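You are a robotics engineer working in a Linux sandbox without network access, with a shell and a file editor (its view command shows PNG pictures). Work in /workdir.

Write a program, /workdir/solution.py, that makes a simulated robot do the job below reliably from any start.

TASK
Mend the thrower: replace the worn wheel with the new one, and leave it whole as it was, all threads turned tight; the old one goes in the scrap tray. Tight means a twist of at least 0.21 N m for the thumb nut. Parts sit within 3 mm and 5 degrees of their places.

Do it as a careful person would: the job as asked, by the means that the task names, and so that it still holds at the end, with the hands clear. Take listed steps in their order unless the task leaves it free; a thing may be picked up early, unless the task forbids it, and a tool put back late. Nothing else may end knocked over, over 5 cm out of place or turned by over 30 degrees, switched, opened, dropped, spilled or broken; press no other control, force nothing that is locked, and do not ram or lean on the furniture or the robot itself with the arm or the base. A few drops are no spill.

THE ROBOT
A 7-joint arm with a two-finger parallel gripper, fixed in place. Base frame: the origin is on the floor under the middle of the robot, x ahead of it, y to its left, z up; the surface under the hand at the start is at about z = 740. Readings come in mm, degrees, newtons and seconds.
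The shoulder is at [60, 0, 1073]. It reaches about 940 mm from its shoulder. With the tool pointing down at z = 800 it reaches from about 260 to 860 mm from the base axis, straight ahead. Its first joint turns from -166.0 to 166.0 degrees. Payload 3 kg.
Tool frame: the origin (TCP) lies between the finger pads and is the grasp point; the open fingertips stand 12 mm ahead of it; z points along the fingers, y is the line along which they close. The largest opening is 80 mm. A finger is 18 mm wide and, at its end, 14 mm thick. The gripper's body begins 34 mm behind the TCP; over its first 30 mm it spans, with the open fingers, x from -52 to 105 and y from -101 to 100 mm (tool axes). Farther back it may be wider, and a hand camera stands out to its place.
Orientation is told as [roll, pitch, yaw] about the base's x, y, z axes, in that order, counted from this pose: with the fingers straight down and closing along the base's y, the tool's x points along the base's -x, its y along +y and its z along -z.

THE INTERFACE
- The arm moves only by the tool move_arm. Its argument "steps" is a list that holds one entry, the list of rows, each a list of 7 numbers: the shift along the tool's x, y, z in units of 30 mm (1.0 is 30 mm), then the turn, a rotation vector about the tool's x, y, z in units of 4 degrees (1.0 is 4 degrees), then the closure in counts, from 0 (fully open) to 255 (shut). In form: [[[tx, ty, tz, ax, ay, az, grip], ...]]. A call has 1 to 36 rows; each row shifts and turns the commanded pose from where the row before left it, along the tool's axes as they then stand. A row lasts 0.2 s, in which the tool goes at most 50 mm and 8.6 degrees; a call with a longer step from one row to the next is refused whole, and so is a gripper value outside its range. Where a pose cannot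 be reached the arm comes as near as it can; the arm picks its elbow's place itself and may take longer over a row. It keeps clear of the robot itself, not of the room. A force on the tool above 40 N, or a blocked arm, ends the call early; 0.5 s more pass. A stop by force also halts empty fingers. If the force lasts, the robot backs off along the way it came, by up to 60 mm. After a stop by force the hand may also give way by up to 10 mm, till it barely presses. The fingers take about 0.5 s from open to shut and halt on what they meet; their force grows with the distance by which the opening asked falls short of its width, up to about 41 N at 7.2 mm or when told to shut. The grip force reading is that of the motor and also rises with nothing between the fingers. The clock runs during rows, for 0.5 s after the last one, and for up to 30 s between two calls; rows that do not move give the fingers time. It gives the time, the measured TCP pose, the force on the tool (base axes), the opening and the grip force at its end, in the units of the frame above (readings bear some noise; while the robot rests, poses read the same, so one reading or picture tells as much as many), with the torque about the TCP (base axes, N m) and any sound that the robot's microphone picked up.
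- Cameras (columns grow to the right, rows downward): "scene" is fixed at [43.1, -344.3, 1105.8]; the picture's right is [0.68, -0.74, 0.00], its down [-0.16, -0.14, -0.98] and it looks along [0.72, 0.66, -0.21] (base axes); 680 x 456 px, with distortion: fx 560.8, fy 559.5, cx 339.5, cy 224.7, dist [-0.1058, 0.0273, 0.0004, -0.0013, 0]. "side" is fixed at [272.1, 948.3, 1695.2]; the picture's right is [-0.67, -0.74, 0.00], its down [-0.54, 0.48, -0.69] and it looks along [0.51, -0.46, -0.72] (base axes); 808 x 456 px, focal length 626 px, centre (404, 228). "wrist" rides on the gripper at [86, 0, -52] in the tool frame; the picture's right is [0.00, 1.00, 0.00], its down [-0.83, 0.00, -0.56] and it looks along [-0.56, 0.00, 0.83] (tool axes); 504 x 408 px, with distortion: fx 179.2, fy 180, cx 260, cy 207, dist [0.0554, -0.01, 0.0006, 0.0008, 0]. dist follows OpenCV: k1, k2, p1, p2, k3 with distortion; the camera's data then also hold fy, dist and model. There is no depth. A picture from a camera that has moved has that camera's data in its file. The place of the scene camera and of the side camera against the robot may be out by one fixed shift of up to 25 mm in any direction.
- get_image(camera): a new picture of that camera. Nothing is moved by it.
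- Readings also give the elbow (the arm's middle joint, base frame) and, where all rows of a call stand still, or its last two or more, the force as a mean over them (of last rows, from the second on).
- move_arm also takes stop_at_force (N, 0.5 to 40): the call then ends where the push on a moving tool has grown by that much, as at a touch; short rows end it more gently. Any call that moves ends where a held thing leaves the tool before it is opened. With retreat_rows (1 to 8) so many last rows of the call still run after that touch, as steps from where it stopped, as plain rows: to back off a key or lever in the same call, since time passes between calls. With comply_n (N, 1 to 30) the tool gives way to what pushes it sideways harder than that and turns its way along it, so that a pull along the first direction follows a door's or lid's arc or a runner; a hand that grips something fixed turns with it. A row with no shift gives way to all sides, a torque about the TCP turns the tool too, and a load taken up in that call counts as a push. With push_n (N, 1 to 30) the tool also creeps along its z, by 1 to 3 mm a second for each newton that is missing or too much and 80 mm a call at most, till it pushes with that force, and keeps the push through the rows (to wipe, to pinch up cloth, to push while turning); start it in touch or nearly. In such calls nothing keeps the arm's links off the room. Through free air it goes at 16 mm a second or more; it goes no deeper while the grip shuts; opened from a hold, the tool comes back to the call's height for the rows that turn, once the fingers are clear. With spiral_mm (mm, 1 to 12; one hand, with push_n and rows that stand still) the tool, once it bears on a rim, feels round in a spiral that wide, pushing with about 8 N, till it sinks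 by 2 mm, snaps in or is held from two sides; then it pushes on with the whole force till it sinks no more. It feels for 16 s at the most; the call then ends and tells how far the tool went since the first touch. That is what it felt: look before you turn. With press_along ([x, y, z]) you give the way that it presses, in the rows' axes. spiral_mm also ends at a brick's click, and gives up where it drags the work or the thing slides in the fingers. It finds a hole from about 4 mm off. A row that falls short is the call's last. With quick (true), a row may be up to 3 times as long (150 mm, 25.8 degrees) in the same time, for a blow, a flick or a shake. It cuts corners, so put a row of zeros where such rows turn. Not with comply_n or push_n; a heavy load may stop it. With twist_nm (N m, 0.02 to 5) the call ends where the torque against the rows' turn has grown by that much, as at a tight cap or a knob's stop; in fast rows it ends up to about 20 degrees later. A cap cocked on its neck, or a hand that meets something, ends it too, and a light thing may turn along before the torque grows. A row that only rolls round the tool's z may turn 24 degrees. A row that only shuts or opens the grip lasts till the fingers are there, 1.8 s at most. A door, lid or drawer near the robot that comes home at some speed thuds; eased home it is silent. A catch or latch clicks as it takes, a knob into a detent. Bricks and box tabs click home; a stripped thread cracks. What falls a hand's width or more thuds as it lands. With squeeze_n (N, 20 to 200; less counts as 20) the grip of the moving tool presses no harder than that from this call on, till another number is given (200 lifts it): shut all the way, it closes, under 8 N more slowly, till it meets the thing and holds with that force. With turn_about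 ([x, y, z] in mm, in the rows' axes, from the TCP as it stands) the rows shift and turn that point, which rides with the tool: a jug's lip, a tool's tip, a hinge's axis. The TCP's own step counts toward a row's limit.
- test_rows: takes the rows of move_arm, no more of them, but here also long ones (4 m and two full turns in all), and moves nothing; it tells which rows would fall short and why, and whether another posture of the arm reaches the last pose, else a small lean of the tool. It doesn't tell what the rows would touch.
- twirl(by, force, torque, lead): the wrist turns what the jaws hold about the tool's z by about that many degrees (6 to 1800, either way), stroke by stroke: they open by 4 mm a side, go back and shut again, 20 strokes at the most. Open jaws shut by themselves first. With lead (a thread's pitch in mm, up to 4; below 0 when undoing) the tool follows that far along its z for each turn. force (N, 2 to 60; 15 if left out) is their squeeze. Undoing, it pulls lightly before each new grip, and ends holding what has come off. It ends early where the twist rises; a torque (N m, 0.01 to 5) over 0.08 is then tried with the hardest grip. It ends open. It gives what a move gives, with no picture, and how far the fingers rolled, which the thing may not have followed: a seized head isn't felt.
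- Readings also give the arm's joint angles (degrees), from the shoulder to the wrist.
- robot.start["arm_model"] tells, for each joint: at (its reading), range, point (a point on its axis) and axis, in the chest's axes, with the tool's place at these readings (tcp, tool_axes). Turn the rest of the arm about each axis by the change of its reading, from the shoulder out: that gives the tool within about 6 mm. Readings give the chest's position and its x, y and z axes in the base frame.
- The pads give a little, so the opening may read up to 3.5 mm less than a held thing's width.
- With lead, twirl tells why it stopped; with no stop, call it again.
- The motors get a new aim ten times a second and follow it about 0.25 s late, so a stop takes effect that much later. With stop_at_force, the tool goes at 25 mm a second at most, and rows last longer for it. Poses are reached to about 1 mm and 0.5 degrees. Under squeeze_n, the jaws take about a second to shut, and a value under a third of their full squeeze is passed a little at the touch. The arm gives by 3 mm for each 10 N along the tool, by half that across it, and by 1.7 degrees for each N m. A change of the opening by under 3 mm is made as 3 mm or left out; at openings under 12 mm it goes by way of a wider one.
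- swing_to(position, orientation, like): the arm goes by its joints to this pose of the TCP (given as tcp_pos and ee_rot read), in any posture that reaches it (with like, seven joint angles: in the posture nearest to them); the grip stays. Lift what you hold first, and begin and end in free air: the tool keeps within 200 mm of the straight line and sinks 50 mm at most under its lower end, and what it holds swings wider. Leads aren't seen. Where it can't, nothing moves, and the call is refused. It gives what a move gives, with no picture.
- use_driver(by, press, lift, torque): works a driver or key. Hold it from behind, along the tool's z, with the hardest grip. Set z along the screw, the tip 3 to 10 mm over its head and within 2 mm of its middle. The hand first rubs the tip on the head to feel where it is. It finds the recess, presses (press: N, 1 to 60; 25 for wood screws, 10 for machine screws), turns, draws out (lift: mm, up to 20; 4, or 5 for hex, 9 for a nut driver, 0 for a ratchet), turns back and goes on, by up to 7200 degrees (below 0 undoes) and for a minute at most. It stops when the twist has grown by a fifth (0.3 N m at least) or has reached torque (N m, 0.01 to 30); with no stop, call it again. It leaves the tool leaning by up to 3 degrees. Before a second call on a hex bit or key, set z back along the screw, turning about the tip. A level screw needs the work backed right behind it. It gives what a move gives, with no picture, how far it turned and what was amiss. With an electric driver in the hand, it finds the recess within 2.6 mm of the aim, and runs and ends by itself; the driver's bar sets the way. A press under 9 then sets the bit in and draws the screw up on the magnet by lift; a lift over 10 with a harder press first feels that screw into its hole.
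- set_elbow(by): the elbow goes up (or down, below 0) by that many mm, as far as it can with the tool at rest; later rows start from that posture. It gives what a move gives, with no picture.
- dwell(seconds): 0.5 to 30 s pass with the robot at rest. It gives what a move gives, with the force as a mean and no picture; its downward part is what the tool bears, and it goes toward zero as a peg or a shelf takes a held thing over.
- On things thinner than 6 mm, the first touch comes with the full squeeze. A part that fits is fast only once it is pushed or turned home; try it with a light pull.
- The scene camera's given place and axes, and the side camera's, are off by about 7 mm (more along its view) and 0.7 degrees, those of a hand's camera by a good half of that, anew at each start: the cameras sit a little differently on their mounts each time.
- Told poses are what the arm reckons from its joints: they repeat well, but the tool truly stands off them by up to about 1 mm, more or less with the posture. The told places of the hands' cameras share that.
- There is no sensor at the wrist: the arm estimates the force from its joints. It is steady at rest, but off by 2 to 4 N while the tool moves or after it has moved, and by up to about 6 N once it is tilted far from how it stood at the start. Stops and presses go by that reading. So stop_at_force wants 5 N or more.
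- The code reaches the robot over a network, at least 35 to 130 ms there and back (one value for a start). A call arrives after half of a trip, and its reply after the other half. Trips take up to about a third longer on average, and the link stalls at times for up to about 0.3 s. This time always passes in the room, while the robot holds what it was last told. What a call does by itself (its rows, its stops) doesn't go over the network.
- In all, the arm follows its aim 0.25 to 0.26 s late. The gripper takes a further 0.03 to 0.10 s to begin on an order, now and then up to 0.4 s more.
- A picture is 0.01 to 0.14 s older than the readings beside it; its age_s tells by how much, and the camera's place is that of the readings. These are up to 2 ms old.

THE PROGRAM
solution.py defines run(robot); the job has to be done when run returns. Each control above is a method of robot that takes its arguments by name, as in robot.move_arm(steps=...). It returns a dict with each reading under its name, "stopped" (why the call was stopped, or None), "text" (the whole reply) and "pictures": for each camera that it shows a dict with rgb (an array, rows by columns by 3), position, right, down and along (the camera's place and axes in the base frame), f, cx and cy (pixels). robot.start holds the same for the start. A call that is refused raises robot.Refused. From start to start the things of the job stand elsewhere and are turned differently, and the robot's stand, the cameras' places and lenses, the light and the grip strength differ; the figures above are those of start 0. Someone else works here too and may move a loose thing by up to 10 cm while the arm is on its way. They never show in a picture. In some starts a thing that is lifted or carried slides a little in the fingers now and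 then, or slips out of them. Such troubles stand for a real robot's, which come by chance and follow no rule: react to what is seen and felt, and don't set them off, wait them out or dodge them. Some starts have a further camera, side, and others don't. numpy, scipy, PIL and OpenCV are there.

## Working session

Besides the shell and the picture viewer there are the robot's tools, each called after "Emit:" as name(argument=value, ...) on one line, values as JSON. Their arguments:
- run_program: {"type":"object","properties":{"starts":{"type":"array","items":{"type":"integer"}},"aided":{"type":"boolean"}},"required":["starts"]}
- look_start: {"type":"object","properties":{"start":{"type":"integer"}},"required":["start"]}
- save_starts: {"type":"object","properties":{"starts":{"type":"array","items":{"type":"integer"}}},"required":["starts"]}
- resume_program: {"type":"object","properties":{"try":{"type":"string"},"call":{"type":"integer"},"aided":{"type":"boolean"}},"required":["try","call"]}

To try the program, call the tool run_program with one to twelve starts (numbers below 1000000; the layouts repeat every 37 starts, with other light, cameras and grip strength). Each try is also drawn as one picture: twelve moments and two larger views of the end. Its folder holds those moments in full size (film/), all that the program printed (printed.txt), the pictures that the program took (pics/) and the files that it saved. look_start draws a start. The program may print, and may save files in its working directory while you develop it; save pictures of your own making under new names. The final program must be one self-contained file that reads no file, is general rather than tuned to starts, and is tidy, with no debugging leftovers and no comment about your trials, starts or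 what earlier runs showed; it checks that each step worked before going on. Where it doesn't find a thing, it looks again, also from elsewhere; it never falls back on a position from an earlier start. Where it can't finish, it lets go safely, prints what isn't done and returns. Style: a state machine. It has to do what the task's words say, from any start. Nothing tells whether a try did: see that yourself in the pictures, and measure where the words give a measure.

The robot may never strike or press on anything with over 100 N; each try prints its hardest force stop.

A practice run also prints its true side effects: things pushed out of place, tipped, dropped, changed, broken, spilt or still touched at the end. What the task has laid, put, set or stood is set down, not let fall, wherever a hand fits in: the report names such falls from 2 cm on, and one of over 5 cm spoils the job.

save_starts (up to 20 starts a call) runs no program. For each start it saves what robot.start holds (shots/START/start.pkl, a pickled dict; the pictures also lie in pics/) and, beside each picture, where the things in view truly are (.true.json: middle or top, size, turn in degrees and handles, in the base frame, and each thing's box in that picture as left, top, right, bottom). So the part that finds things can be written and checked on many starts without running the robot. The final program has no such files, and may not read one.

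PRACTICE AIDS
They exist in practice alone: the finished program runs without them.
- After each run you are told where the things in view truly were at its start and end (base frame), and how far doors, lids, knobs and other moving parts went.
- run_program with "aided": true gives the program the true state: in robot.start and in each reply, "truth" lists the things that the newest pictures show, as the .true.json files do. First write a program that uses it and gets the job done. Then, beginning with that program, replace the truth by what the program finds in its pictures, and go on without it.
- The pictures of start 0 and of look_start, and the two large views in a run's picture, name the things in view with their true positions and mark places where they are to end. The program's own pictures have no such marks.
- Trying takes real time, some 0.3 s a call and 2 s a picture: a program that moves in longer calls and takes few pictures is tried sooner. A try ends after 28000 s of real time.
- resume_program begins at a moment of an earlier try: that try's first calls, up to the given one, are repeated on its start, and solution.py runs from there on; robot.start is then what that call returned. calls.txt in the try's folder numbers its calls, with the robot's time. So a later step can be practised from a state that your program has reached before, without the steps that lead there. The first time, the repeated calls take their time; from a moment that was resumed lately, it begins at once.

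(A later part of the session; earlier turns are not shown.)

```bash
cd /workdir/dev; cat p3*.py
```

```text
# ---------------------------------------------------------------------------- seeing
GOOD_MATCH = 0.68             # of a part's outline with its pixels
MOUNT_DOUBT = np.array([8.0, 8.0, 8.0, 2.0, 2.0, 2.0])


def hue_and_light(picture):
    logs = np.log(cv2.GaussianBlur(np.float32(picture["rgb"]), (0, 0), 0.7) + 10)
    return logs[..., :2] - logs[..., 1:], logs.mean(2)


def wood_hue(picture):
    """The hue that a camera gives to the table: a common one, with white common beside it."""
    hue = hue_and_light(picture)[0].reshape(-1, 2)
    edges = np.arange(-0.5, 0.8, 0.01)
    counts = ndimage.gaussian_filter(np.histogram2d(*hue.T, bins=(edges, edges))[0], 3)
    pairs = counts * np.sqrt(ndimage.shift(counts, -100 * HUES[WHITE], order=0))
    return edges[list(np.unravel_index(pairs.argmax(), pairs.shape))] + 0.005


class View:
    """A picture with its camera. The mount is the camera's error, a shift and a turn; for the
    hand's camera the tool's pose and its opening tell what the hand covers."""

    def __init__(self, picture, wood, mount=(0.0,) * 6, tool=None, gap=WIDE_OPEN):
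        self.rgb = picture["rgb"].astype(np.float32)
        self.lens = np.array([[picture["f"], 0, picture["cx"]],
                              [0, picture.get("fy", picture["f"]), picture["cy"]], [0, 0, 1]])
        self.distortion = np.array(picture.get("dist", np.zeros(5)), float)
        axes = np.array([picture["right"], picture["down"], picture["along"]]).T
        self.told = Pose(np.array(picture["position"], float), Rotation.from_matrix(axes).as_matrix())
        self.remount(mount)
        self.tool = tool
        hue, light = hue_and_light(picture)
        colours = np.linalg.norm((hue - wood)[:, :, None] - HUES, axis=3).argmin(2)
        wooden = np.linalg.norm(hue - wood, axis=2) < 0.08
        self.light = light - np.median(light[wooden] if wooden.sum() > 2000 else light)
        shades = np.select([self.light < -0.12, self.light < 0.27], [DARK, GREY], WHITE)
        self.colours = np.where(colours == WHITE, shades, colours)
        self.covered = self._hand(gap) if tool else np.zeros(self.colours.shape, bool)

    def remount(self, mount):
        self.camera = Pose(self.told.at(mount[:3]), self.told.axes @ turn_by(mount[3:]))

    def _hand(self, gap):
        covered = np.zeros(self.colours.shape, bool)
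        covered[int(self.project(self.tool.at((20, 0, -34)))[1]):] = True
        for side in (1, -1):
            corners = [(x, side * (gap / 2 + y), z) for x in (-12, 12)
                       for y, z in ((-2, 14), (18, 14), (-4, -36), (38, -36))]
            covered |= filled_hull(self.project(self.tool.at(corners)), covered.shape)
        return covered

    def project(self, points):
        seen = self.camera.local(points)
        x, y = np.moveaxis(seen[..., :2] / np.maximum(seen[..., 2:], 1e-3), -1, 0)
        k1, k2, p1, p2 = self.distortion[:4]
        r2 = np.minimum(x * x + y * y, 4.5)
        gain = 1 + k1 * r2 + k2 * r2 * r2
        bent = np.stack([x * gain + 2 * p1 * x * y + p2 * (r2 + 2 * x * x),
                         y * gain + p1 * (r2 + 2 * y * y) + 2 * p2 * x * y], -1)
        return np.clip(bent * np.diag(self.lens)[:2] + self.lens[:2, 2], -3000, 3000)

    def on_level(self, pixel, z):
        """Where the ray through a pixel meets a level plane."""
        flat = cv2.undistortPoints(np.array([[pixel]], float), self.lens, self.distortion).ravel()
        ray = self.camera.axes @ np.r_[flat, 1.0]
        return self.camera.place + ray * (z - self.camera.place[2]) / min(ray[2], -0.05)

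    def sample(self, layer, points):
        """A layer's values where points show; NaN outside the picture."""
        return sample(layer, self.project(points))

    def mask(self, *colours):
        return np.isin(self.colours, colours) & ~self.covered

    def outline(self, solid):
        """The pixels that a solid covers."""
        return filled_hull(self.project(solid), self.colours.shape)

    def share(self, colours, points):
        """The part of these points that shows one of these colours."""
        return float(np.nan_to_num(self.sample(self.mask(*colours), points)).mean())


def sample(layer, pixels):
    return ndimage.map_coordinates(np.asarray(layer, np.float32), [pixels[..., 1], pixels[..., 0]], order=1, cval=np.nan)


def level_grid(centre, half, step):
    """Points on a level square, indexed by x, then y."""
    line = np.arange(-half, half + step / 2, step)
    x, y = np.meshgrid(line, line, indexing="ij")
    return centre + np.stack([x, y, 0 * x], -1)


def filled_hull(pixels, shape):
    """The mask of all pixels within the convex hull of some points of a picture."""
    corners = cv2.convexHull(np.float32(pixels))[:, 0].astype(float)
    low, high = np.clip([corners.min(0), corners.max(0) + 1], 0, shape[::-1]).astype(int)
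    rows, columns = np.mgrid[low[1]:high[1], low[0]:high[0]]
    inside = np.ones(rows.shape, bool)
    for (x, y), (next_x, next_y) in zip(corners, np.roll(corners, -1, 0)):
        inside &= (next_x - x) * (rows - y) >= (next_y - y) * (columns - x)
    mask = np.zeros(shape, bool)
    mask[low[1]:high[1], low[0]:high[0]] = inside
    return mask


def blobs(mask, least):
    """The connected regions of a mask, each filled to its convex hull, largest first."""
    borders = cv2.findContours(mask.astype(np.uint8), cv2.RETR_LIST, cv2.CHAIN_APPROX_SIMPLE)[0]
    outer = sorted((border for border in borders if cv2.contourArea(border, True) <= -least), key=cv2.contourArea)
    return [filled_hull(border[:, 0], mask.shape) for border in outer[::-1][:20]]


def middle_of(mask):
    return np.array([columns.mean(), rows.mean()])


def blue_spot(view, z):
    """Roughly where the largest blue thing is, or None."""
    found = blobs(ndimage.binary_opening(view.mask(BLUE), iterations=2), 500)
    return view.on_level(middle_of(found[0]), z) if found else None


def hood_pattern(local):
    """What points in the plane of the hood's top count for it when they are blue."""
    outside = (np.abs(local[..., :2]) - HOOD_HALF).max(-1)
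    pattern = np.select([outside < 0, outside < 12], [1.0, -1.0])
    pattern[(np.abs(local[..., :2] - HANDLE[:2]) < (12, 38)).all(-1)] = 0.0
    for (x, y, rx, ry), weight in [(BALL_HOLE, -0.5)] + [(mark, -5.0) for mark in PAW]:
        pattern[np.hypot((local[..., 0] - x) / rx, (local[..., 1] - y) / ry) < 1] = weight
    return np.float32(pattern)


def match_hood(view, near):
    """The level pose, near a point and at its height, in which the hood's pattern fits best; or None."""
    step, half = 3.0, 141.0
    grid = level_grid(near, 2.2 * half, step)
    blue = np.nan_to_num(view.sample(view.mask(BLUE), grid) * 2 - 1)
    best_score, best = 0.0, None
    for yaw in range(0, 360, 4):
        pattern = hood_pattern(level_grid(np.zeros(3), half, step) @ turn_z(yaw))
        scores = cv2.matchTemplate(blue, pattern, cv2.TM_CCORR) / np.abs(pattern).sum()
        if scores.max() > best_score:
            best_score, edge = scores.max(), len(pattern) // 2
            row, column = np.unravel_index(scores.argmax(), scores.shape)
            best = Pose(grid[row + edge, column + edge], turn_z(yaw))
    return best if best_score > 0.4 else None


def climb(score, count, step):
    """So many values near zero that give the best score."""
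    simplex = np.vstack([np.zeros(count), step * np.eye(count)])
    return minimize(lambda values: -score(values), simplex[0], method="Nelder-Mead",
                    options={"initial_simplex": simplex, "xatol": step / 30, "fatol": 0.002}).x


def tip_hood(view, guesses):
    """The pose in which the hood's pattern fits best, however tilted, starting from some guesses."""
    points = level_grid(np.zeros(3), 120, 3.0).reshape(-1, 3)
    pattern = hood_pattern(points)
    points, pattern = points[pattern != 0], pattern[pattern != 0]
    blue = np.float32(np.where(view.covered, np.nan, ndimage.gaussian_filter(view.mask(BLUE) * 2.0 - 1, 1.5)))

    def moved(pose, values):
        return Pose(pose.at(values[:3]), pose.axes @ turn_by(0.7 * values[3:]))

    def score(pose):
        votes = view.sample(blue, pose.at(points)) * pattern
        return np.nansum(votes) / (np.abs(pattern)[~np.isnan(votes)].sum() + 100)

    poses = [moved(guess, climb(lambda values: score(moved(guess, values)), 6, 10)) for guess in guesses]
    return max(poses, key=score)


def hood_edges():
    """Points on the edges of the hood's blue top, the ways out of the blue, and which are walls."""
    points, outward, walls = [], [], []
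    along = np.linspace(-1, 1, 34)[1:-1, None]
    for side in np.array([(1, 0, 0), (-1, 0, 0), (0, 1, 0), (0, -1, 0)], float):
        points.append((side + along * np.cross(UP, side)) * np.r_[HOOD_HALF, 0])
        outward.append(np.tile(side, (len(along), 1)))
        walls += [True] * len(along)
    for x, y, rx, ry in [BALL_HOLE] + PAW:
        circle = ring(1.0, count=int(rx) + 6)
        points.append(circle * (rx, ry, 0) + (x, y, 0))
        outward.append(-circle)
        walls += [rx > 20] * len(circle)
    return np.vstack(points), np.vstack(outward), np.array(walls)


def find_hood_edges(view, pose, reach):
    """For each edge point, where the blue ends within some pixels of it, and the way across."""
    points, outward, walls = hood_edges()
    points, outward = pose.at(points), outward @ pose.axes.T
    pixels = view.project(points)
    tangent = view.project(points + 0.5 * np.cross(pose.axes[:, 2], outward)) - pixels
    across = tangent[:, ::-1] * (-1, 1) / (np.linalg.norm(tangent, axis=1, keepdims=True) + 1e-9)
    across *= np.sign(((view.project(points + 0.5 * outward) - pixels) * across).sum(1, keepdims=True))
    steps = np.arange(-reach - 1, reach + 1.01, 0.25)
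    blueness = np.where(view.covered, np.nan, view.rgb[..., 2] - view.rgb[..., 0])
    profile = sample(blueness, pixels[:, None] + steps[:, None] * across[:, None])
    fall = -4 * ndimage.gaussian_filter1d(np.nan_to_num(profile), 2.5, axis=1, order=1, mode="nearest")
    peak = fall[:, 4:-4].argmax(1) + 4
    before, top, after = (fall[np.arange(len(peak)), peak + k] for k in (-1, 0, 1))
    offset = steps[peak] + np.clip((before - after) / (8 * np.minimum(before - 2 * top + after, -1e-6)), -1, 1)
    hides_wall = ((view.camera.place - points) * outward).sum(1) < 0
    good = ~np.isnan(profile).any(1) & (top > 12) & (top >= before) & (top >= after)
    good &= np.where(walls, hides_wall, reach < 5)
    return good, (pixels + offset[:, None] * across)[good], across[good]


def fit_hood(views, pose, doubt, mount=None):
    """The hood's exact pose from its edges, or None. Doubt is how far each of the pose's shifts
    and turns may be off. With a mount given, the camera's error is fitted too and left in it."""
    points = hood_edges()[0]
    values = np.zeros(6) if mount is None else np.r_[np.zeros(6), mount / MOUNT_DOUBT]

    def apply(values):
        if mount is not None:
            mount[:] = values[6:] * MOUNT_DOUBT
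            for view in views:
                view.remount(mount)
        change = values[:6] * doubt
        return Pose(pose.place + change[:3], turn_by(change[3:]) @ pose.axes)

    def misses(values, edges):
        placed = apply(values).at(points)
        return np.concatenate([((view.project(placed[good]) - found) * across).sum(1)
                               for view, (good, found, across) in zip(views, edges)])

    def costs(values, edges, scale):
        miss = misses(values, edges) / scale
        return np.r_[scale * np.sign(miss) * np.sqrt(np.log1p(miss ** 2)), values]

    for reach in (16, 8, 4, 2, 2):
        edges = [find_hood_edges(view, apply(values), reach) for view in views]
        values = least_squares(costs, values, args=(edges, max(0.4, reach / 6))).x
    return apply(values) if (np.abs(misses(values, edges)) < 0.8).sum() >= 60 * len(views) else None


def measure_hood(view, guesses):
    """The hood's exact pose in one view, however it lies; or None."""
    return fit_hood([view], tip_hood(view, guesses), (10,) * 6) if guesses else None


class Patch:
    """The piece of a view round a place where a part may lie, seen head-on. What the hand or
    any of some solids cover counts neither for the part nor against it."""
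    HALF = 50

    def __init__(self, view, part, place, solids):
        sight = place + part.height / 2 * UP - view.camera.place
        right = unit(np.cross(view.camera.axes[:, 1], sight))
        self.eye = Pose(view.camera.place, np.column_stack([right, np.cross(unit(sight), right), unit(sight)]))
        step = (1.5 * part.radius + 22) / self.HALF
        self.part, self.zoom = part, np.linalg.norm(sight) / step
        points = self.eye.at(step * level_grid(self.zoom * UP, self.HALF, 1.0))
        hidden = np.zeros(points.shape[:2], np.uint8)
        for solid in solids:
            cv2.fillConvexPoly(hidden, cv2.convexHull(self.pixels(solid)), 1, shift=4)
        self.shown = (view.sample(~view.covered, points) > 0.5) & ~ndimage.binary_dilation(hidden, iterations=2)
        self.light = np.nan_to_num(view.sample(view.light, points))
        coloured = view.sample(view.mask(*part.colours), points) > 0.5
        self.pure = ndimage.binary_erosion(coloured | (self.light < -0.6), iterations=2)
        if part.colours == (DARK,):          # the blur of the picture eats into dark things
            coloured = ndimage.binary_dilation(coloured)
        self.coloured = ndimage.gaussian_filter(np.float32(coloured), 0.7)
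        self.border = cv2.getStructuringElement(cv2.MORPH_ELLIPSE, (2 * round(0.35 * part.radius / step) + 1,) * 2)

    def pixels(self, points):
        """Where points show, in sixteenths of a pixel."""
        seen = self.eye.local(points)
        return np.int32(16 * np.clip(seen[..., 1::-1] * self.zoom / np.maximum(seen[..., 2:], 5) + self.HALF, -999, 999))

    def render(self, pose):
        """How bright the part would be in a pose, lit from above; zero beside it."""
        part, image = self.part, np.zeros(self.shown.shape, np.float32)
        eye, up = pose.local(self.eye.place), pose.axes[2]
        outward = ring(1.0) + np.roll(ring(1.0), -1, 0)
        drums = list(zip(self.pixels(pose.at(part.rims)), part.drums))
        for rims, (radius, low, high) in drums[::1 if eye[2] > part.drums[0][2] else -1]:
            lower, upper = np.split(rims, 2)
            sides = np.stack([lower, upper, np.roll(upper, -1, 0), np.roll(lower, -1, 0)], 1)
            facing = outward @ eye > 2 * radius
            faces = [*zip(sides[facing], outward[facing] @ up / 2)]
            faces += [(lower, -up[2])] * int(eye[2] < low) + [(upper, up[2])] * int(eye[2] > high)
            for corners, rise in faces:
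                cv2.fillConvexPoly(image, corners, PLAIN + rise, shift=4)
        for z, radius, tone in part.marks:
            if (eye[2] - z) * (z - part.height / 2) > 0:
                cv2.fillConvexPoly(image, self.pixels(pose.at(ring(radius, z))), tone, shift=4)
        return image

    def compare(self, pose):
        """For a pose: the area on which picture and part agree, the area that either claims, and
        the sums from which the correlation of their brightness follows."""
        image = self.render(pose)
        inside = np.uint8(image > 0)
        around = cv2.dilate(inside, self.border) > inside
        body = (inside > 0) & (image < HUB)
        shown = body & self.shown
        claimed = 0.85 * shown.sum() + 0.15 * body.sum() + self.coloured[around & self.shown].sum()
        core = (cv2.erode(inside, np.ones((3, 3))) > 0) & self.shown & (self.pure | ~body)
        pairs = np.array([cv2.GaussianBlur(image, (0, 0), 1.2)[core], self.light[core]])
        pairs -= pairs.sum(1, keepdims=True) / (core.sum() + 1e-6)
        return self.coloured[shown].sum(), claimed + 1, pairs[0] @ pairs[1], *(pairs ** 2).sum(1)


@dataclass
class Fit:
    pose: Pose
    match: float             # of the outlines, from 0 to 1
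    score: float             # that, and how well the brightness within them agrees


def fit_part(patches, place, axes, freedom):
    """The best fit of a part to some patches. It starts resting on a place; with a freedom of 2
    it may shift, with 3 turn too, with 6 also rise and tip."""
    part = patches[0].part

    def fit_at(values):
        x, y, turn, lift, *tip = np.r_[values, np.zeros(6 - freedom)]
        turned = turn_z(5 * turn) @ axes @ turn_by((3 * tip[0], 3 * tip[1], 0))
        pose = part.resting(place + (x, y, abs(lift)), turned)
        agreed, claimed, joint, drawn, seen = np.sum([patch.compare(pose) for patch in patches], 0)
        shading = joint / np.sqrt((drawn + 0.05 * claimed) * (seen + 0.02 * claimed))
        return Fit(pose, agreed / claimed, agreed / claimed + part.shading * shading)

    return fit_at(climb(lambda values: fit_at(values).score, freedom, 4))


def fit_stance(patches, place, turns=6):
    """The fits of a part in the stances in which it can lie on a level, the best first."""
    part = patches[0].part
    fits = [fit_part(patches, place, turn_z(turn) @ turn_by((0, tilt, 0)), 3 if tilt % 180 else 2)
            for tilt in part.stances for turn in np.linspace(0, 360, turns if tilt % 180 else 1, endpoint=False)]
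    return sorted(fits, key=lambda fit: -fit.score)


def fit_anyhow(patches, place, axis):
    """The best fit of a part that may also lean on something or hang on a pin. Where the pictures
    leave it open which end is which, the axis that it is thought to have decides."""
    fits = sorted(fit_stance(patches, place), key=lambda fit: -fit.score - 0.025 * fit.pose.axes[:2, 2] @ axis[:2])
    free = max((fit_part(patches, patches[0].part.ground(fit.pose), fit.pose.axes, 6) for fit in fits[:4]),
               key=lambda fit: fit.score)
    return free if free.score > fits[0].score + 0.07 else fits[0]


def find_tray(view, z):
    """The pose of the red tray (x along its length) on a level, or None."""
    for blob in blobs(ndimage.binary_closing(view.mask(RED), iterations=2), 300):
        grid = level_grid(view.on_level(middle_of(blob), z + TRAY_RIM), 130, 2)
        inside = (view.sample(blob, grid) > 0.5) & (view.sample(blob, grid - 0.8 * TRAY_RIM * UP) > 0.5)
        if inside.any():
            middle, size, angle = cv2.minAreaRect(np.float32(grid[inside][:, :2]))
            if np.abs(np.array(sorted(size, reverse=True)) - 2 * TRAY_HALF).max() < 15:
                return Pose(at_height(middle, z), turn_z(angle + 90 * (size[1] > size[0])))
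    return None


def find_hub(view, top):
    """The middle of a wheel's white hub near a place on its top, and the yaw of a corner of its
    hexagonal bore; or None."""
    grid = level_grid(top, 30, 0.25)
    offsets = (grid - top)[..., :2]
    white = np.nan_to_num(view.sample(view.rgb[..., 2], grid))
    bright = np.percentile(white[np.linalg.norm(offsets, axis=2) < HUB_RADIUS - 4], 70)
    for blob in blobs(white > 0.65 * bright, 4000):
        middle = offsets[blob].mean(0)
        if np.linalg.norm(middle) < 10 and abs(np.sqrt(blob.sum() / np.pi) / 4 - HUB_RADIUS) < 2:
            dark = np.clip(0.85 - white / bright, 0, 0.6) * (np.linalg.norm(offsets - middle, axis=2) < 6.5)
            spokes = (offsets - np.average(offsets, (0, 1), dark[..., None] * np.ones(2) + 1e-9)) @ (1, 1j)
            corner = np.angle((dark * (np.abs(spokes) > 2.5) * np.exp(6j * np.angle(spokes))).sum(), deg=True) / 6
            return top + np.r_[middle, 0], corner
    return None
```

```bash
cd /workdir/dev; cat p4*.py
```

```text
# ---------------------------------------------------------------------------- the table
LOW, BALLS, TALL = 32.0, 80.0, 300.0     # heights taken for small things, the tray of balls, and other large ones


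def outside_hood(pose, points):
    """How far points lie outside the hood's outline, as seen from above."""
    return np.linalg.norm(np.maximum(np.abs(pose.local(points)[..., :2]) - HOOD_HALF, 0), axis=-1)


class Table:
    """What is known to stand on the table, and a map of where the table has been seen bare."""
    STEP = 5.0

    def __init__(self, thrower, views):
        self.thrower = self.hood = thrower
        self.tray = self.hood_spot = None
        self.things = []
        self.z = thrower.place[2] - HOOD_TOP
        self.cells = level_grid(at_height(thrower.place, self.z), 650, self.STEP)
        self.bare, self.red, self.green = np.zeros((3, *self.cells.shape[:2]), bool)
        for view in views:
            self.note(view)
        self.top = filled_hull(np.argwhere(ndimage.binary_opening(self.bare, iterations=4))[:, ::-1], self.bare.shape)
        unknown = self.top & ~self.bare & (outside_hood(thrower, self.cells) > 50)
        self.tall = ndimage.binary_opening(unknown, np.ones((16, 16)))

    def note(self, view):
        near = np.linalg.norm(self.cells - view.camera.place, axis=2) < 2.4 * (view.camera.place[2] - self.z)
        self.bare |= near & (view.sample(ndimage.binary_erosion(view.mask(WOOD), iterations=2), self.cells) > 0.5)
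        for seen, mask in ((self.red, view.mask(RED)), (self.green, view.mask(GREEN, LIME))):
            seen |= view.sample(ndimage.binary_opening(mask, iterations=3), self.cells) > 0.9

    def within(self, point, radius):
        return np.linalg.norm((self.cells - point)[..., :2], axis=2) < radius

    def cell(self, points):
        steps = np.round((points - self.cells[0, 0])[..., :2] / self.STEP)
        return tuple(np.clip(steps, 0, len(self.cells) - 1).astype(int).T)

    def confirm(self, view, region):
        """Whether a region is still bare in a new picture. What stands there is entered."""
        taken = ndimage.binary_opening(view.sample(view.mask(WOOD) | view.covered, self.cells) < 0.5)
        if not (taken & region).any():
            return True
        self.bare &= ~(taken & ndimage.binary_dilation(region, iterations=12))
        return False

    # ------------------------------------------------------------------------ what stands where
    def others(self, but=None):
        return [thing for thing in self.things if thing is not but and thing.where not in (Where.HELD, Where.LOST)]

    def solids(self, but=None):
        placed = [(self.thrower, BASE_SOLIDS), (self.hood, HOOD_SOLIDS), (self.tray, TRAY_SOLIDS)]
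        placed += [(thing.pose, [thing.part.solid]) for thing in self.others(but)]
        return [pose.at(solid) for pose, solids in placed if pose for solid in solids]

    def screens(self, thing, place):
        """The solids that may hide a part on a place, or be taken for it."""
        pieces = [solid[solid[:, 2] > place[2] + 3] for solid in self.solids(thing)]
        for other in self.others(thing):
            if set(other.part.colours) & set(thing.part.colours) and not self.under_hood(other):
                pieces += other.coloured
        return [piece for piece in pieces if len(piece)]

    def under_hood(self, thing):
        return (self.hood is not None and outside_hood(self.hood, thing.pose.place) == 0
                and self.hood.local(thing.pose.place)[2] < -5)

    def heights(self, but=None):
        """How high the known solids stand above the table in each cell."""
        points, heights = np.vstack(self.solids(but)), np.zeros(self.bare.shape)
        np.maximum.at(heights, self.cell(points), points[:, 2] - self.z)
        return ndimage.grey_closing(heights, 2)

    def obstacles(self, but=None):
        """Points on all that stands on the table, known or not, save a thing that is to be taken."""
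        unknown = self.top & ~self.bare & ~ndimage.binary_dilation(self.heights(but) > 0, iterations=4)
        if but:
            unknown &= ~self.within(but.ground, but.part.radius + 20)
        green, red = (ndimage.binary_dilation(seen, iterations=5) for seen in (self.green, self.red))
        heights = np.select([~self.tall, green, red], [LOW, BALLS, LOW], TALL)
        return np.vstack(self.solids(but) + [self.cells[unknown & (heights >= level)] + level * UP
                                             for level in (LOW, 55, BALLS, 130, 185, 240, TALL)])

    def room(self, but=None):
        """Each cell's distance from the nearest one that is not free."""
        bare = self.bare | self.within(but.ground, but.part.radius + 20) if but else self.bare
        free = bare & self.top & (self.heights(but) == 0)
        if self.hood_spot:
            free &= outside_hood(self.hood_spot, self.cells) > 5
        return ndimage.distance_transform_edt(free) * self.STEP

    def is_parked(self, thing):
        return (thing.pose.tilt < 1 and abs(thing.pose.place[2] - self.z) < 1
                and self.room(thing)[self.cell(thing.pose.place)] > thing.part.radius + 30)

    def in_tray(self, place):
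        return (np.abs(self.tray.local(place)[:2]) < TRAY_HALF - 15).all()

    def likely_places(self, view, thing, near):
        """The places in a view at which a part may lie, the likeliest first."""
        part = thing.part
        levels = ndimage.grey_opening(self.heights(thing), 5)
        ground = self.cells + levels[..., None] * UP
        coloured = np.nan_to_num(view.sample(view.mask(*part.colours), ground + part.height / 2 * UP))
        size = int(part.radius / self.STEP) * 2 + 1
        density = ndimage.uniform_filter(ndimage.gaussian_filter(coloured, 0.7), size)
        peaks = (density == ndimage.maximum_filter(density, size)) & (density > 0.15)
        known = self.bare | ~self.tall | (levels > 0)
        places = list(ground[peaks & known & self.top & self.within(view.camera.place, 330)])
        places = sorted(places, key=lambda place: apart(place, near))[:25]
        if thing.is_near_home(near, 50):
            places += [thing.home + lift * UP for lift in (0, part.pin / 2, part.pin)]
        fits = [fit_stance([Patch(view, part, place, self.screens(thing, place))], place, turns=2)[0] for place in places]
        fits.sort(key=lambda fit: apart(fit.pose.place, near) / 1500 - fit.score)
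        return [part.ground(fit.pose) for fit in fits if fit.match > 0.45]

    # ------------------------------------------------------------------------ where things can go
    def choose_hood_spot(self, reaches):
        """A pose for the hood on the table: well clear of all, and off the ways of the small parts."""
        self.hood_spot = None
        room = self.room()
        avoid = np.vstack([np.linspace(self.thrower.place, self.tray.place, 8), self.thrower.at(BASE_SOLIDS[0][::40]),
                           self.thrower.at((-170, 0, 0)), [thing.ground for thing in self.others()]])
        options = []
        for turn in (0, 90):
            axes = turn_z(self.thrower.yaw + turn)
            around = level_grid(np.zeros(3), 135, self.STEP)
            margin = ndimage.minimum_filter(room, footprint=outside_hood(Pose(np.zeros(3), axes), around) == 0)
            for cell in np.argwhere(margin[::3, ::3] >= 15) * 3:
                pose = Pose(self.cells[tuple(cell)] + HOOD_HEIGHT * UP, axes)
                score = (min(margin[tuple(cell)], 45) + 0.5 * min(outside_hood(pose, avoid).min(), 130)
                         - 0.06 * apart(pose.place, self.thrower.place) - turn / 9)
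                options.append((score, pose))
        self.hood_spot = next((pose for _, pose in sorted(options, key=lambda option: -option[0]) if reaches(pose)), None)
        if self.hood_spot is None:
            raise Trouble("there is no room on the table for the hood")

    def spots(self, part, ample):
        """Places on the table with room for a part, the best first. More room than ample is no gain."""
        cells, room = self.cells[::4, ::4].reshape(-1, 3), self.room()[::4, ::4].ravel() - part.radius
        edge = ndimage.distance_transform_edt(self.top)[::4, ::4].ravel() * self.STEP
        cost = (np.linalg.norm((cells - self.thrower.at((-150, 0, 0)))[:, :2], axis=1)
                - 4 * np.minimum(room, ample) - 2 * np.minimum(edge, 110))
        return [cells[index] for index in np.argsort(cost) if room[index] >= 36]
```

```bash
cd /workdir/dev; sed -n 1,470p p5_job.py
```

```text
# ---------------------------------------------------------------------------- looking about
HOVER = 65.0                 # the hand looks at a thing from this far above its grip
AMPLE = 15.0                 # more room than this round the hand is no gain
SEARCH_SPOTS = [(-60, -260), (-220, -100), (140, -260), (-220, 150), (-120, -440), (-40, 230),
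                (-260, -330), (170, 0), (0, 0)]


class Looker:
    """Finds things with the hand's camera."""

    def __init__(self, robot):
        self.robot, self.arm = robot, Arm(robot)
        self.wood, self.mount = wood_hue(robot.start["pictures"]["wrist"]), np.zeros(6)
        self.table = None
        self.hood_held, self.hood_near = False, None

    @property
    def cruise(self):
        """The height at which the hand, with a part in it, passes over all that it works on."""
        if self.table is None:
            return TABLE_ABOUT + HOOD_TOP + 70
        if self.table.hood is None:
            return self.table.z + 280
        return max(solid[:, 2].max() for solid in self.table.solids()) + 38

    def look(self):
        picture = self.robot.get_image(camera="wrist")["pictures"]["wrist"]
        view = View(picture, self.wood, self.mount, Pose(self.arm.pos, self.arm.axes), self.arm.opening)
        if self.table and not self.hood_held:
            self.table.note(view)
        return view

    def look_from(self, point, axes):
        """A picture from a pose, or from as near to it as the arm's length and tall things allow."""
        arm, obstacles = self.arm, self.table.obstacles() if self.table else np.zeros((0, 3))
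        point = arm.within_reach(point, axes)
        for _ in range(30):
            if arm.clearance(obstacles, point, axes, WIDE_OPEN) > AMPLE:
                break
            point = point + (15 * UP if point[2] < self.cruise else turn_z(arm.bearing(point)) @ (-15, 0, 0))
        arm.travel(point, axes, self.cruise, None if arm.gap == 0 else WIDE_OPEN)
        return self.look()

    def look_down_on(self, point, height=60.0):
        """A picture from that far above the cruising height, with the camera nearly over a point."""
        axes = attitude(self.arm.bearing(point))
        return self.look_from(at_height(point - 30 * axes[:, 0], self.cruise + height), axes)

    def search(self, near):
        """Yields pictures: of a place, of its surroundings, and then of the whole table."""
        around = near + [(-140, 0, 0), (70, 110, 0), (70, -110, 0)] @ turn_z(self.arm.bearing(near)).T
        spots = sorted((self.table.thrower.at((*xy, 0)) for xy in SEARCH_SPOTS), key=lambda spot: apart(spot, near))
        for spot in [near, *around, *spots]:
            if apart(spot, self.arm.shoulder) > 330:
                yield self.look_down_on(spot)

    def locate_tray(self, near):
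        for view in self.search(near):
            tray = find_tray(view, self.table.z)
            if tray:
                self.table.tray = tray
                return view
        raise Missing("the scrap tray is nowhere to be seen")

    def locate_hood(self):
        """Finds the hood, however it lies."""
        levels = self.table.z + HOOD_HEIGHT + np.array([0, 25, 50, 75])
        for view in self.search(self.hood_near):
            spot = blue_spot(view, levels[1])
            if spot is not None:
                view = self.look_down_on(spot + turn_z(self.arm.bearing(spot)) @ (30, 0, 0), 0)
                guesses = [match_hood(view, at_height(spot, level)) for level in levels]
                self.table.hood = measure_hood(view, [guess for guess in guesses if guess])
                if self.table.hood:
                    return
        raise Missing("the hood is nowhere to be seen")

    def locate(self, thing):
        """Searches for a part and finds out how it lies."""
        near, refuted = thing.pose.place, []
        for view in self.search(near):
            for place in self.table.likely_places(view, thing, near)[:3]:
                if all(np.linalg.norm(place - other) > thing.part.radius for other in refuted):
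                    if self.examine(thing, place):
                        return
                    refuted.append(place)
        raise Missing(f"the {thing.part.name} is nowhere to be seen")

    def examine(self, thing, place):
        """Whether a part lies at a place, by close pictures from above and from two sides."""
        views = []
        for turn, beyond in ((0, 70), (-80, -30), (130, -30)):
            axes = attitude(self.arm.bearing(place) + turn)
            views.append(self.look_from(place + (HOVER + thing.part.height) * UP - beyond * axes[:, 0], axes))
        if views[0].share((BLUE,), place + ring(25)) > 0.4:      # it may be the handle of a hood that was moved
            self.hood_near = place
            self.locate_hood()
        solids = self.table.screens(thing, place)
        fit = fit_anyhow([Patch(view, thing.part, place, solids) for view in views], place, thing.pose.axes[:, 2])
        if fit.match < GOOD_MATCH:
            return False
        thing.pose, thing.where = fit.pose, Where.ASTRAY
        if self.table.is_parked(thing):
            thing.where = Where.PARKED
        print(f"The {thing.part.name} is {thing.where.value}, tilted by {fit.pose.tilt:.0f} degrees.")
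        return True

    def sees(self, thing):
        """Whether a new picture shows a part as it is thought to lie. Its pose is then made exact."""
        ground = thing.ground
        patches = [Patch(self.look(), thing.part, ground, self.table.screens(thing, ground))]
        fit = fit_part(patches, ground, thing.pose.axes, 2)
        if fit.match < GOOD_MATCH or apart(fit.pose.place, thing.pose.place) > 9:
            return False
        thing.pose = fit.pose
        return True


# ---------------------------------------------------------------------------- handling
TURNING_LEANS = (0, 15, 18, 21, 24, 27, 30)
TURNING_GAP, FEELING_GAP = 44.0, 12.0
TIGHTENING_SQUEEZE = 36
SLIDE = 8.0                  # a part may have slid this far in the fingers and still be fitted
HOOD_LIFT = 105.0


@dataclass
class Hold:
    """A pose of the hand, the opening with which it comes, and the width of what it takes."""
    point: np.ndarray
    axes: np.ndarray
    gap: float
    width: float
    cost: float = 0.0
    centred: bool = True

    def is_like(self, other):
        return apart(self.point, other.point) < 50 and np.trace(self.axes.T @ other.axes) > 2.85


def open_gap(width):
    return min(width + 18, WIDE_OPEN)


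def grip_point(thing, lean):
    """Where the TCP takes a part: by its widest piece, the fingers clear of what it lies on."""
    part, pose = thing.part, thing.pose
    waist, heights = pose.at(np.mean(part.drums[-1][1:]) * UP), pose.at(part.rims)[..., 2]
    return at_height(waist, max(waist[2], heights.max() - 24, heights.min() + max(part.grip, finger_depth(lean) + 1)))


def righting_lean(part, axis):
    """For a part with a given axis in the tool's frame: the lean in which the hand can set it down
    most upright, and the tilt that is left then."""
    if abs(axis[1]) > 0.7:
        return 0.0, 90.0
    middle = np.mean(LEAN_RANGE)
    upright = middle + wrap(np.degrees(np.arctan2(axis[0], -axis[2])) - middle, 360 if 180 in part.stances else 180)
    lean = np.clip(upright, *LEAN_RANGE)
    return lean, abs(upright - lean)


class Handler(Looker):
    """Takes things, carries them, sets them down and turns them."""

    def __init__(self, robot):
        super().__init__(robot)
        self.failed = []         # holds with which something went wrong; their like is avoided

    def best_hold(self, holds, obstacles, least):
        """The hold with the best balance of cost and room, of those that can be reached; or None."""
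        arm, best_score, best = self.arm, -np.inf, None
        obstacles = obstacles[np.linalg.norm((obstacles - holds[0].point)[:, :2], axis=1) < 290]
        yaws = np.array([arm.angles(hold.point, hold.axes)[0] for hold in holds])
        rolls = yaws - arm.bearing(holds[0].point) - np.mean(ROLL_RANGE)
        for hold in holds:
            hold.cost += 40 * sum(hold.is_like(other) for other in self.failed)
        costs = [hold.cost for hold in holds] + 0.02 * np.abs(yaws - arm.yaw) + 0.2 * np.maximum(np.abs(rolls) - 110, 0)
        for cost, roll, hold in sorted(zip(costs, rolls, holds), key=lambda entry: entry[0]):
            if AMPLE - cost <= best_score:
                break
            if abs(roll) < np.ptp(ROLL_RANGE) / 2 and all(arm.reaches(hold.point + up * UP, hold.axes) for up in (0, HOVER)):
                free = arm.clearance(obstacles, hold.point, hold.axes, hold.gap, hold.width)
                score = min(free, AMPLE) - cost + min(free - 2, 0) * 15
                if free >= least and score > best_score:
                    best_score, best = score, hold
        return best

    def holds_on(self, thing, wanted):
        """The ways to take a part. Those cost least after which it is upright, in a wanted lean if any."""
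        part, axis = thing.part, thing.pose.axes[:, 2]
        for lean in (LEAN_RANGE[0], -15, *TURNING_LEANS, 40, LEAN_RANGE[1]):
            point = grip_point(thing, lean)
            for yaw in heading(axis) + np.arange(0, 360, 10):
                axes = attitude(yaw, lean)
                askew = np.degrees(np.arcsin(min(abs(axis @ axes[:, 1]), 1)))
                if not 15 < askew < 85:
                    width = part.width if askew <= 15 else part.height
                    cost = (0.3 * min(askew, 90 - askew) + 0.5 * righting_lean(part, axis @ axes)[1] + 0.2 * abs(lean)
                            + 25 * (thing.pose.tilt < 1 and wanted not in (None, lean)))
                    for aside, (gap, extra) in product((0, 4, -4), ((open_gap(width), 0), (width + 9, 7))):
                        yield Hold(point + turn_z(yaw) @ (aside, 0, 0), axes, gap, width,
                                   cost + extra + 7 * abs(aside), centred=not aside)

    # ------------------------------------------------------------------------ taking parts
    def check_held(self, thing):
        if abs(self.arm.opening - thing.width) > 3.5:
            raise Trouble(f"the hand does not hold the {thing.part.name}")

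    def take(self, thing, point, width):
        """From above: down round a part, and shut."""
        arm = self.arm
        if apart(point, arm.aim) > 0.2:
            arm.approach(at_height(point, arm.aim[2]))
        arm.approach(point, short=3.5)
        arm.set_gap(0)
        thing.width = width
        self.check_held(thing)

    def lift(self, thing, force=20):
        """Draws what the fingers have taken a little way up; from then on it counts as held."""
        arm, lying = self.arm, thing.pose
        tool = Pose(arm.pos, arm.axes)
        thing.pose, thing.where = Pose(tool.local(lying.place), arm.axes.T @ lying.axes), Where.HELD
        with suppress(Trouble):
            if force:
                arm.approach(arm.aim + 15 * UP, force=force)
            else:
                arm.rise(15, step=3)
        self.check_held(thing)
        if arm.pos[2] < tool.place[2] + 10:
            thing.pose, thing.where = lying, Where.SEATED if thing.is_near_home(lying.place, 5) else Where.LOST
            raise Trouble(f"the {thing.part.name} does not come up")

    def free_hand(self):
        arm = self.arm
        arm.set_gap(min(arm.opening + 14, WIDE_OPEN) if arm.gap == 0 else arm.gap)
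        arm.rise(max(self.cruise - arm.aim[2], 0), step=12)

    def take_off_shaft(self, thing):
        part, thing.pose = thing.part, Pose(thing.home, np.eye(3))
        point = grip_point(thing, 0)
        self.arm.travel(point + 30 * UP, attitude(self.table.thrower.yaw), self.cruise, open_gap(part.width))
        self.take(thing, point, part.width)
        self.lift(thing, force=None)
        self.arm.rise(part.pin, step=10)
        self.check_held(thing)

    def retrieve(self, thing):
        """Finds a lost part. A small one that is back on its shaft is taken off it at once."""
        part = thing.part
        if part in (CAP, SPACER) and thing.is_near_home(thing.pose.place, 30):
            view = self.look_down_on(thing.home, 0)
            if view.share(part.colours, thing.home + ring(0.7 * part.radius, part.height)) > 0.3:
                try:
                    return self.take_off_shaft(thing)
                except Trouble:
                    if thing.where is not Where.LOST:
                        raise
                    self.free_hand()
        self.locate(thing)

    def pick_up(self, thing, wanted=None):
        """Picks a loose part up, wherever and however it lies. Returns whether it stood upright and
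        is held by its middle."""
        part, unseen = thing.part, []
        for _ in range(8):
            if thing.where is Where.SEATED and part is not NUT:
                self.take_off_shaft(thing)
                return True
            if thing.where is Where.LOST:
                self.retrieve(thing)
            if thing.where is Where.HELD:
                return False
            holds, obstacles = list(self.holds_on(thing, wanted)), self.table.obstacles(thing)
            hold = self.best_hold(holds, obstacles[obstacles[:, 2] > thing.ground[2] + 2.5], -4)
            if hold is None:
                thing.where = Where.LOST
                raise Missing(f"the hand cannot get at the {part.name}")
            try:
                self.arm.travel(hold.point + HOVER * UP, hold.axes, self.cruise, hold.gap)
                before = thing.pose.place
                if not self.sees(thing) and all(apart(before, place) > 3 for place in unseen):
                    unseen.append(before)        # if it is found there again, it is only hidden from here
                    thing.where = Where.LOST
                    continue
                self.take(thing, hold.point + thing.pose.place - before, hold.width)
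            except Trouble as trouble:
                print(f"Another look is needed: {trouble}.")
                self.failed.append(hold)
                thing.pose, thing.where = Pose(thing.pose.place, np.eye(3)), Where.LOST
                self.free_hand()
                continue
            upright = thing.pose.tilt < 0.01 and hold.centred
            self.lift(thing)
            return upright
        raise Missing(f"the {part.name} could not be picked up")

    def fetch(self, thing, lean=0):
        """Gets a loose part into the hand so that it is upright in a given lean."""
        for _ in range(8):
            if self.pick_up(thing, lean) and abs(self.arm.angles(self.arm.aim, self.arm.aim_axes)[1] - lean) < 1.5:
                return
            self.park(thing)
        raise Trouble(f"the {thing.part.name} will not stand upright")

    # ------------------------------------------------------------------------ setting parts down
    @staticmethod
    def hang(thing, axes):
        """How far a held part reaches below the TCP in an attitude."""
        return -(thing.pose.at(thing.part.rims) @ axes[2]).min()

    def can_right(self, point, direction, obstacles):
        """Whether a part that lies at a point, its top in some direction, can be taken in a steep lean."""
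        return any(self.arm.reaches(point, axes) and self.arm.clearance(obstacles, point, axes, 50) > 6
                   for axes in (attitude(direction + 180, LEAN_RANGE[0]), attitude(direction, LEAN_RANGE[1])))

    def hold_over(self, thing, ground, lean, obstacles, least):
        """The best way to set a held part down on a place with a lean, or None."""
        point = ground + max(self.hang(thing, attitude(0, lean)), finger_depth(lean)) * UP
        obstacles = obstacles[obstacles[:, 2] > ground[2] + 2.5]
        holds = [Hold(point, attitude(yaw, lean), thing.width + 12, thing.width) for yaw in range(0, 360, 10)]
        for hold in holds:
            axis = hold.axes @ thing.pose.axes[:, 2]
            if abs(axis[2]) < 0.7:
                hold.cost = 20 * sum(not self.can_right(point, heading(axis) + off, obstacles) for off in (-15, 15))
        return self.best_hold(holds, obstacles, least)

    def set_down(self, thing, hold, ground):
        """From above: down until the part bears on the ground, and away without it."""
        arm = self.arm
        self.check_held(thing)
        arm.creep(hold.point + 20 * UP, 5, BUMP)
        if arm.touch_down(hold.point[2]) > 2 * SLIDE:
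            raise Trouble(f"something lies under the {thing.part.name}")
        self.check_held(thing)
        middle = Pose(arm.pos, arm.axes).at(thing.pose.at(thing.part.height / 2 * UP))
        axes = arm.axes @ thing.pose.axes
        arm.set_gap(hold.gap)
        thing.pose = Pose(at_height(middle, ground[2]), axes if abs(axes[2, 2]) < 0.7 else np.eye(3))
        thing.where = Where.ASTRAY
        arm.rise(25, step=12)
        arm.run(arm.line(arm.aim, arm.aim + (HOVER - 25) * UP, 25, gap=open_gap(thing.width)))

    def free_spot(self, thing, lean, ample):
        """A place on the table for a held part, and the way to set it down there."""
        arm, obstacles, options = self.arm, self.table.obstacles(), []
        for spot in self.table.spots(thing.part, ample)[:400]:
            if arm.reaches(spot + turn_z(arm.bearing(spot)) @ (30, 0, FINGER_TIP), attitude(arm.bearing(spot))):
                hold = self.hold_over(thing, spot, lean, obstacles, 12)
                options += [(spot, hold)] if hold else []
                if len(options) == 15 or hold and not hold.cost:
                    break
        if not options:
            raise Trouble(f"there is no room for the {thing.part.name}")
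        return min(options, key=lambda option: option[1].cost)

    def park(self, thing):
        """Sets a held part down on a free spot of the table, as upright as the hand can."""
        arm, part, table = self.arm, thing.part, self.table
        lean, tilt = righting_lean(part, thing.pose.axes[:, 2])
        for _ in range(4):
            spot, hold = self.free_spot(thing, lean, ample=65 if tilt < 2 else 115)
            self.failed.append(hold)             # until it has worked
            arm.travel(hold.point + (HOVER + part.radius) * UP, hold.axes, self.cruise)
            self.check_held(thing)
            view = self.look()
            held = thing.pose.at(part.solid) * 1.2 + 2 * SLIDE * UP * (part.solid[:, 2:] == 0)
            view.covered |= view.outline(view.tool.at(held))
            if table.confirm(view, table.within(spot, part.radius + 30)):
                self.set_down(thing, hold, spot)
                self.failed.pop()
                thing.where = Where.PARKED if tilt < 2 and self.sees(thing) else Where.LOST
                return
        raise Trouble(f"there is no free spot for the {part.name}")

    def put_aside(self, thing):
        """Sees to it that a part that is off the thrower stands upright on the table."""
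        for _ in range(8):
            if thing.where is Where.LOST:
                self.retrieve(thing)
            if thing.where not in (Where.HELD, Where.ASTRAY):
                return
            if thing.where is Where.ASTRAY:
                self.pick_up(thing)
            self.park(thing)
        raise Trouble(f"the {thing.part.name} will not stand upright")

    def bring_over_seat(self, thing, axes):
        self.arm.travel(thing.home + (self.hang(thing, axes) + thing.part.pin + 20) * UP, axes, self.cruise)
        self.check_held(thing)

    def slip_on(self, thing, short=0.0):
        """From above its pin: lowers a held part to so far short of its seat, feeling for the hole."""
        arm = self.arm
        rest = thing.home[2] + short + self.hang(thing, arm.aim_axes)
        for _ in range(3):
            left = arm.touch_down(rest, beyond=4)
            self.check_held(thing)
            if left < 1.8:
                return
            captured = arm.feel_for_hole()
            self.check_held(thing)
            if arm.pos[2] < rest + (SLIDE if captured else 1.8):
                return
        raise Trouble(f"the {thing.part.name} does not go on")

    def leave_on_seat(self, thing):
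        """Lets go of a part, and feels with the fingertips whether it is all the way down."""
        arm, part = self.arm, thing.part
        arm.run([(at_height(arm.aim, arm.pos[2]), arm.aim_axes, 0)])
        arm.set_gap(open_gap(part.width))
        thing.pose, thing.where = Pose(thing.home, np.eye(3)), Where.LOST
        top = thing.home + (part.height + finger_depth(arm.angles(arm.aim, arm.aim_axes)[1])) * UP
        arm.run(arm.line(arm.aim, top + 14 * UP, 12))
        arm.set_gap(FEELING_GAP)
        left = arm.touch_down(top[2], beyond=5)
        arm.rise(25, step=12)
        if abs(left) > 2.3:
            raise Trouble(f"the {part.name} is not felt on its seat")
        thing.where = Where.SEATED

    # ------------------------------------------------------------------------ threads
    def turning_range(self, nut):
        """The least lean with which the hand can turn a nut well, and the yaws that it has then."""
        point = nut.home + NUT.grip * UP
        for lean in TURNING_LEANS:
            yaws = self.arm.bearing(point) + np.arange(100 if lean else ROLL_RANGE[0] + 3, ROLL_RANGE[1] - 18)
            yaws = [yaw for yaw in yaws if self.arm.reaches(point, attitude(yaw, lean))]
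            if len(yaws) > 80:
                break
        if len(yaws) < 30:
            raise Trouble("a thumb nut is out of reach")
        return lean, yaws[0], yaws[-1]

    @staticmethod
    def nut_point(nut):
        return nut.home + (NUT.grip + np.clip(nut.undone * PITCH / 360, 0, THREAD_LENGTH)) * UP

    def take_nut(self, nut, axes):
        self.arm.travel(self.nut_point(nut) + 35 * UP, axes, self.cruise, TURNING_GAP)
        self.take(nut, self.nut_point(nut), NUT.width)

    def stroke(self, nut, first, last, lean, lead, squeeze):
        """Takes a new grip on a nut at one yaw and turns it to another, the hand leading it up or
        down a little."""
        arm = self.arm
        point = at_height(nut.home, arm.pos[2])
        poses = [(point, attitude(arm.yaw, lean), arm.gap)]
        if abs(arm.yaw - first) > 1:
            poses += [(point, attitude(arm.yaw, lean), TURNING_GAP)]
            point = self.nut_point(nut)
            poses += arm.sweep(point, arm.yaw, first, lean, TURNING_GAP)
            poses += poses[-1:]
        poses += [(point, attitude(first, lean), 0), (point + lead * UP, attitude(first, lean), 0)]
        arm.run(poses + arm.sweep(point + lead * UP, first, last, lean, 0), squeeze_n=squeeze)
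        self.check_held(nut)
        nut.undone += last - first

    def comes_up(self):
        """Whether the held nut follows a light pull; if not, the hand goes back down."""
        arm, start = self.arm, self.arm.aim
        for pull in (4, 8):
            arm.run([(start + pull * UP, arm.aim_axes, 0)])
            if arm.aim[2] - arm.pos[2] > 2:
                arm.run([(start, arm.aim_axes, 0)])
                return False
        return True
```

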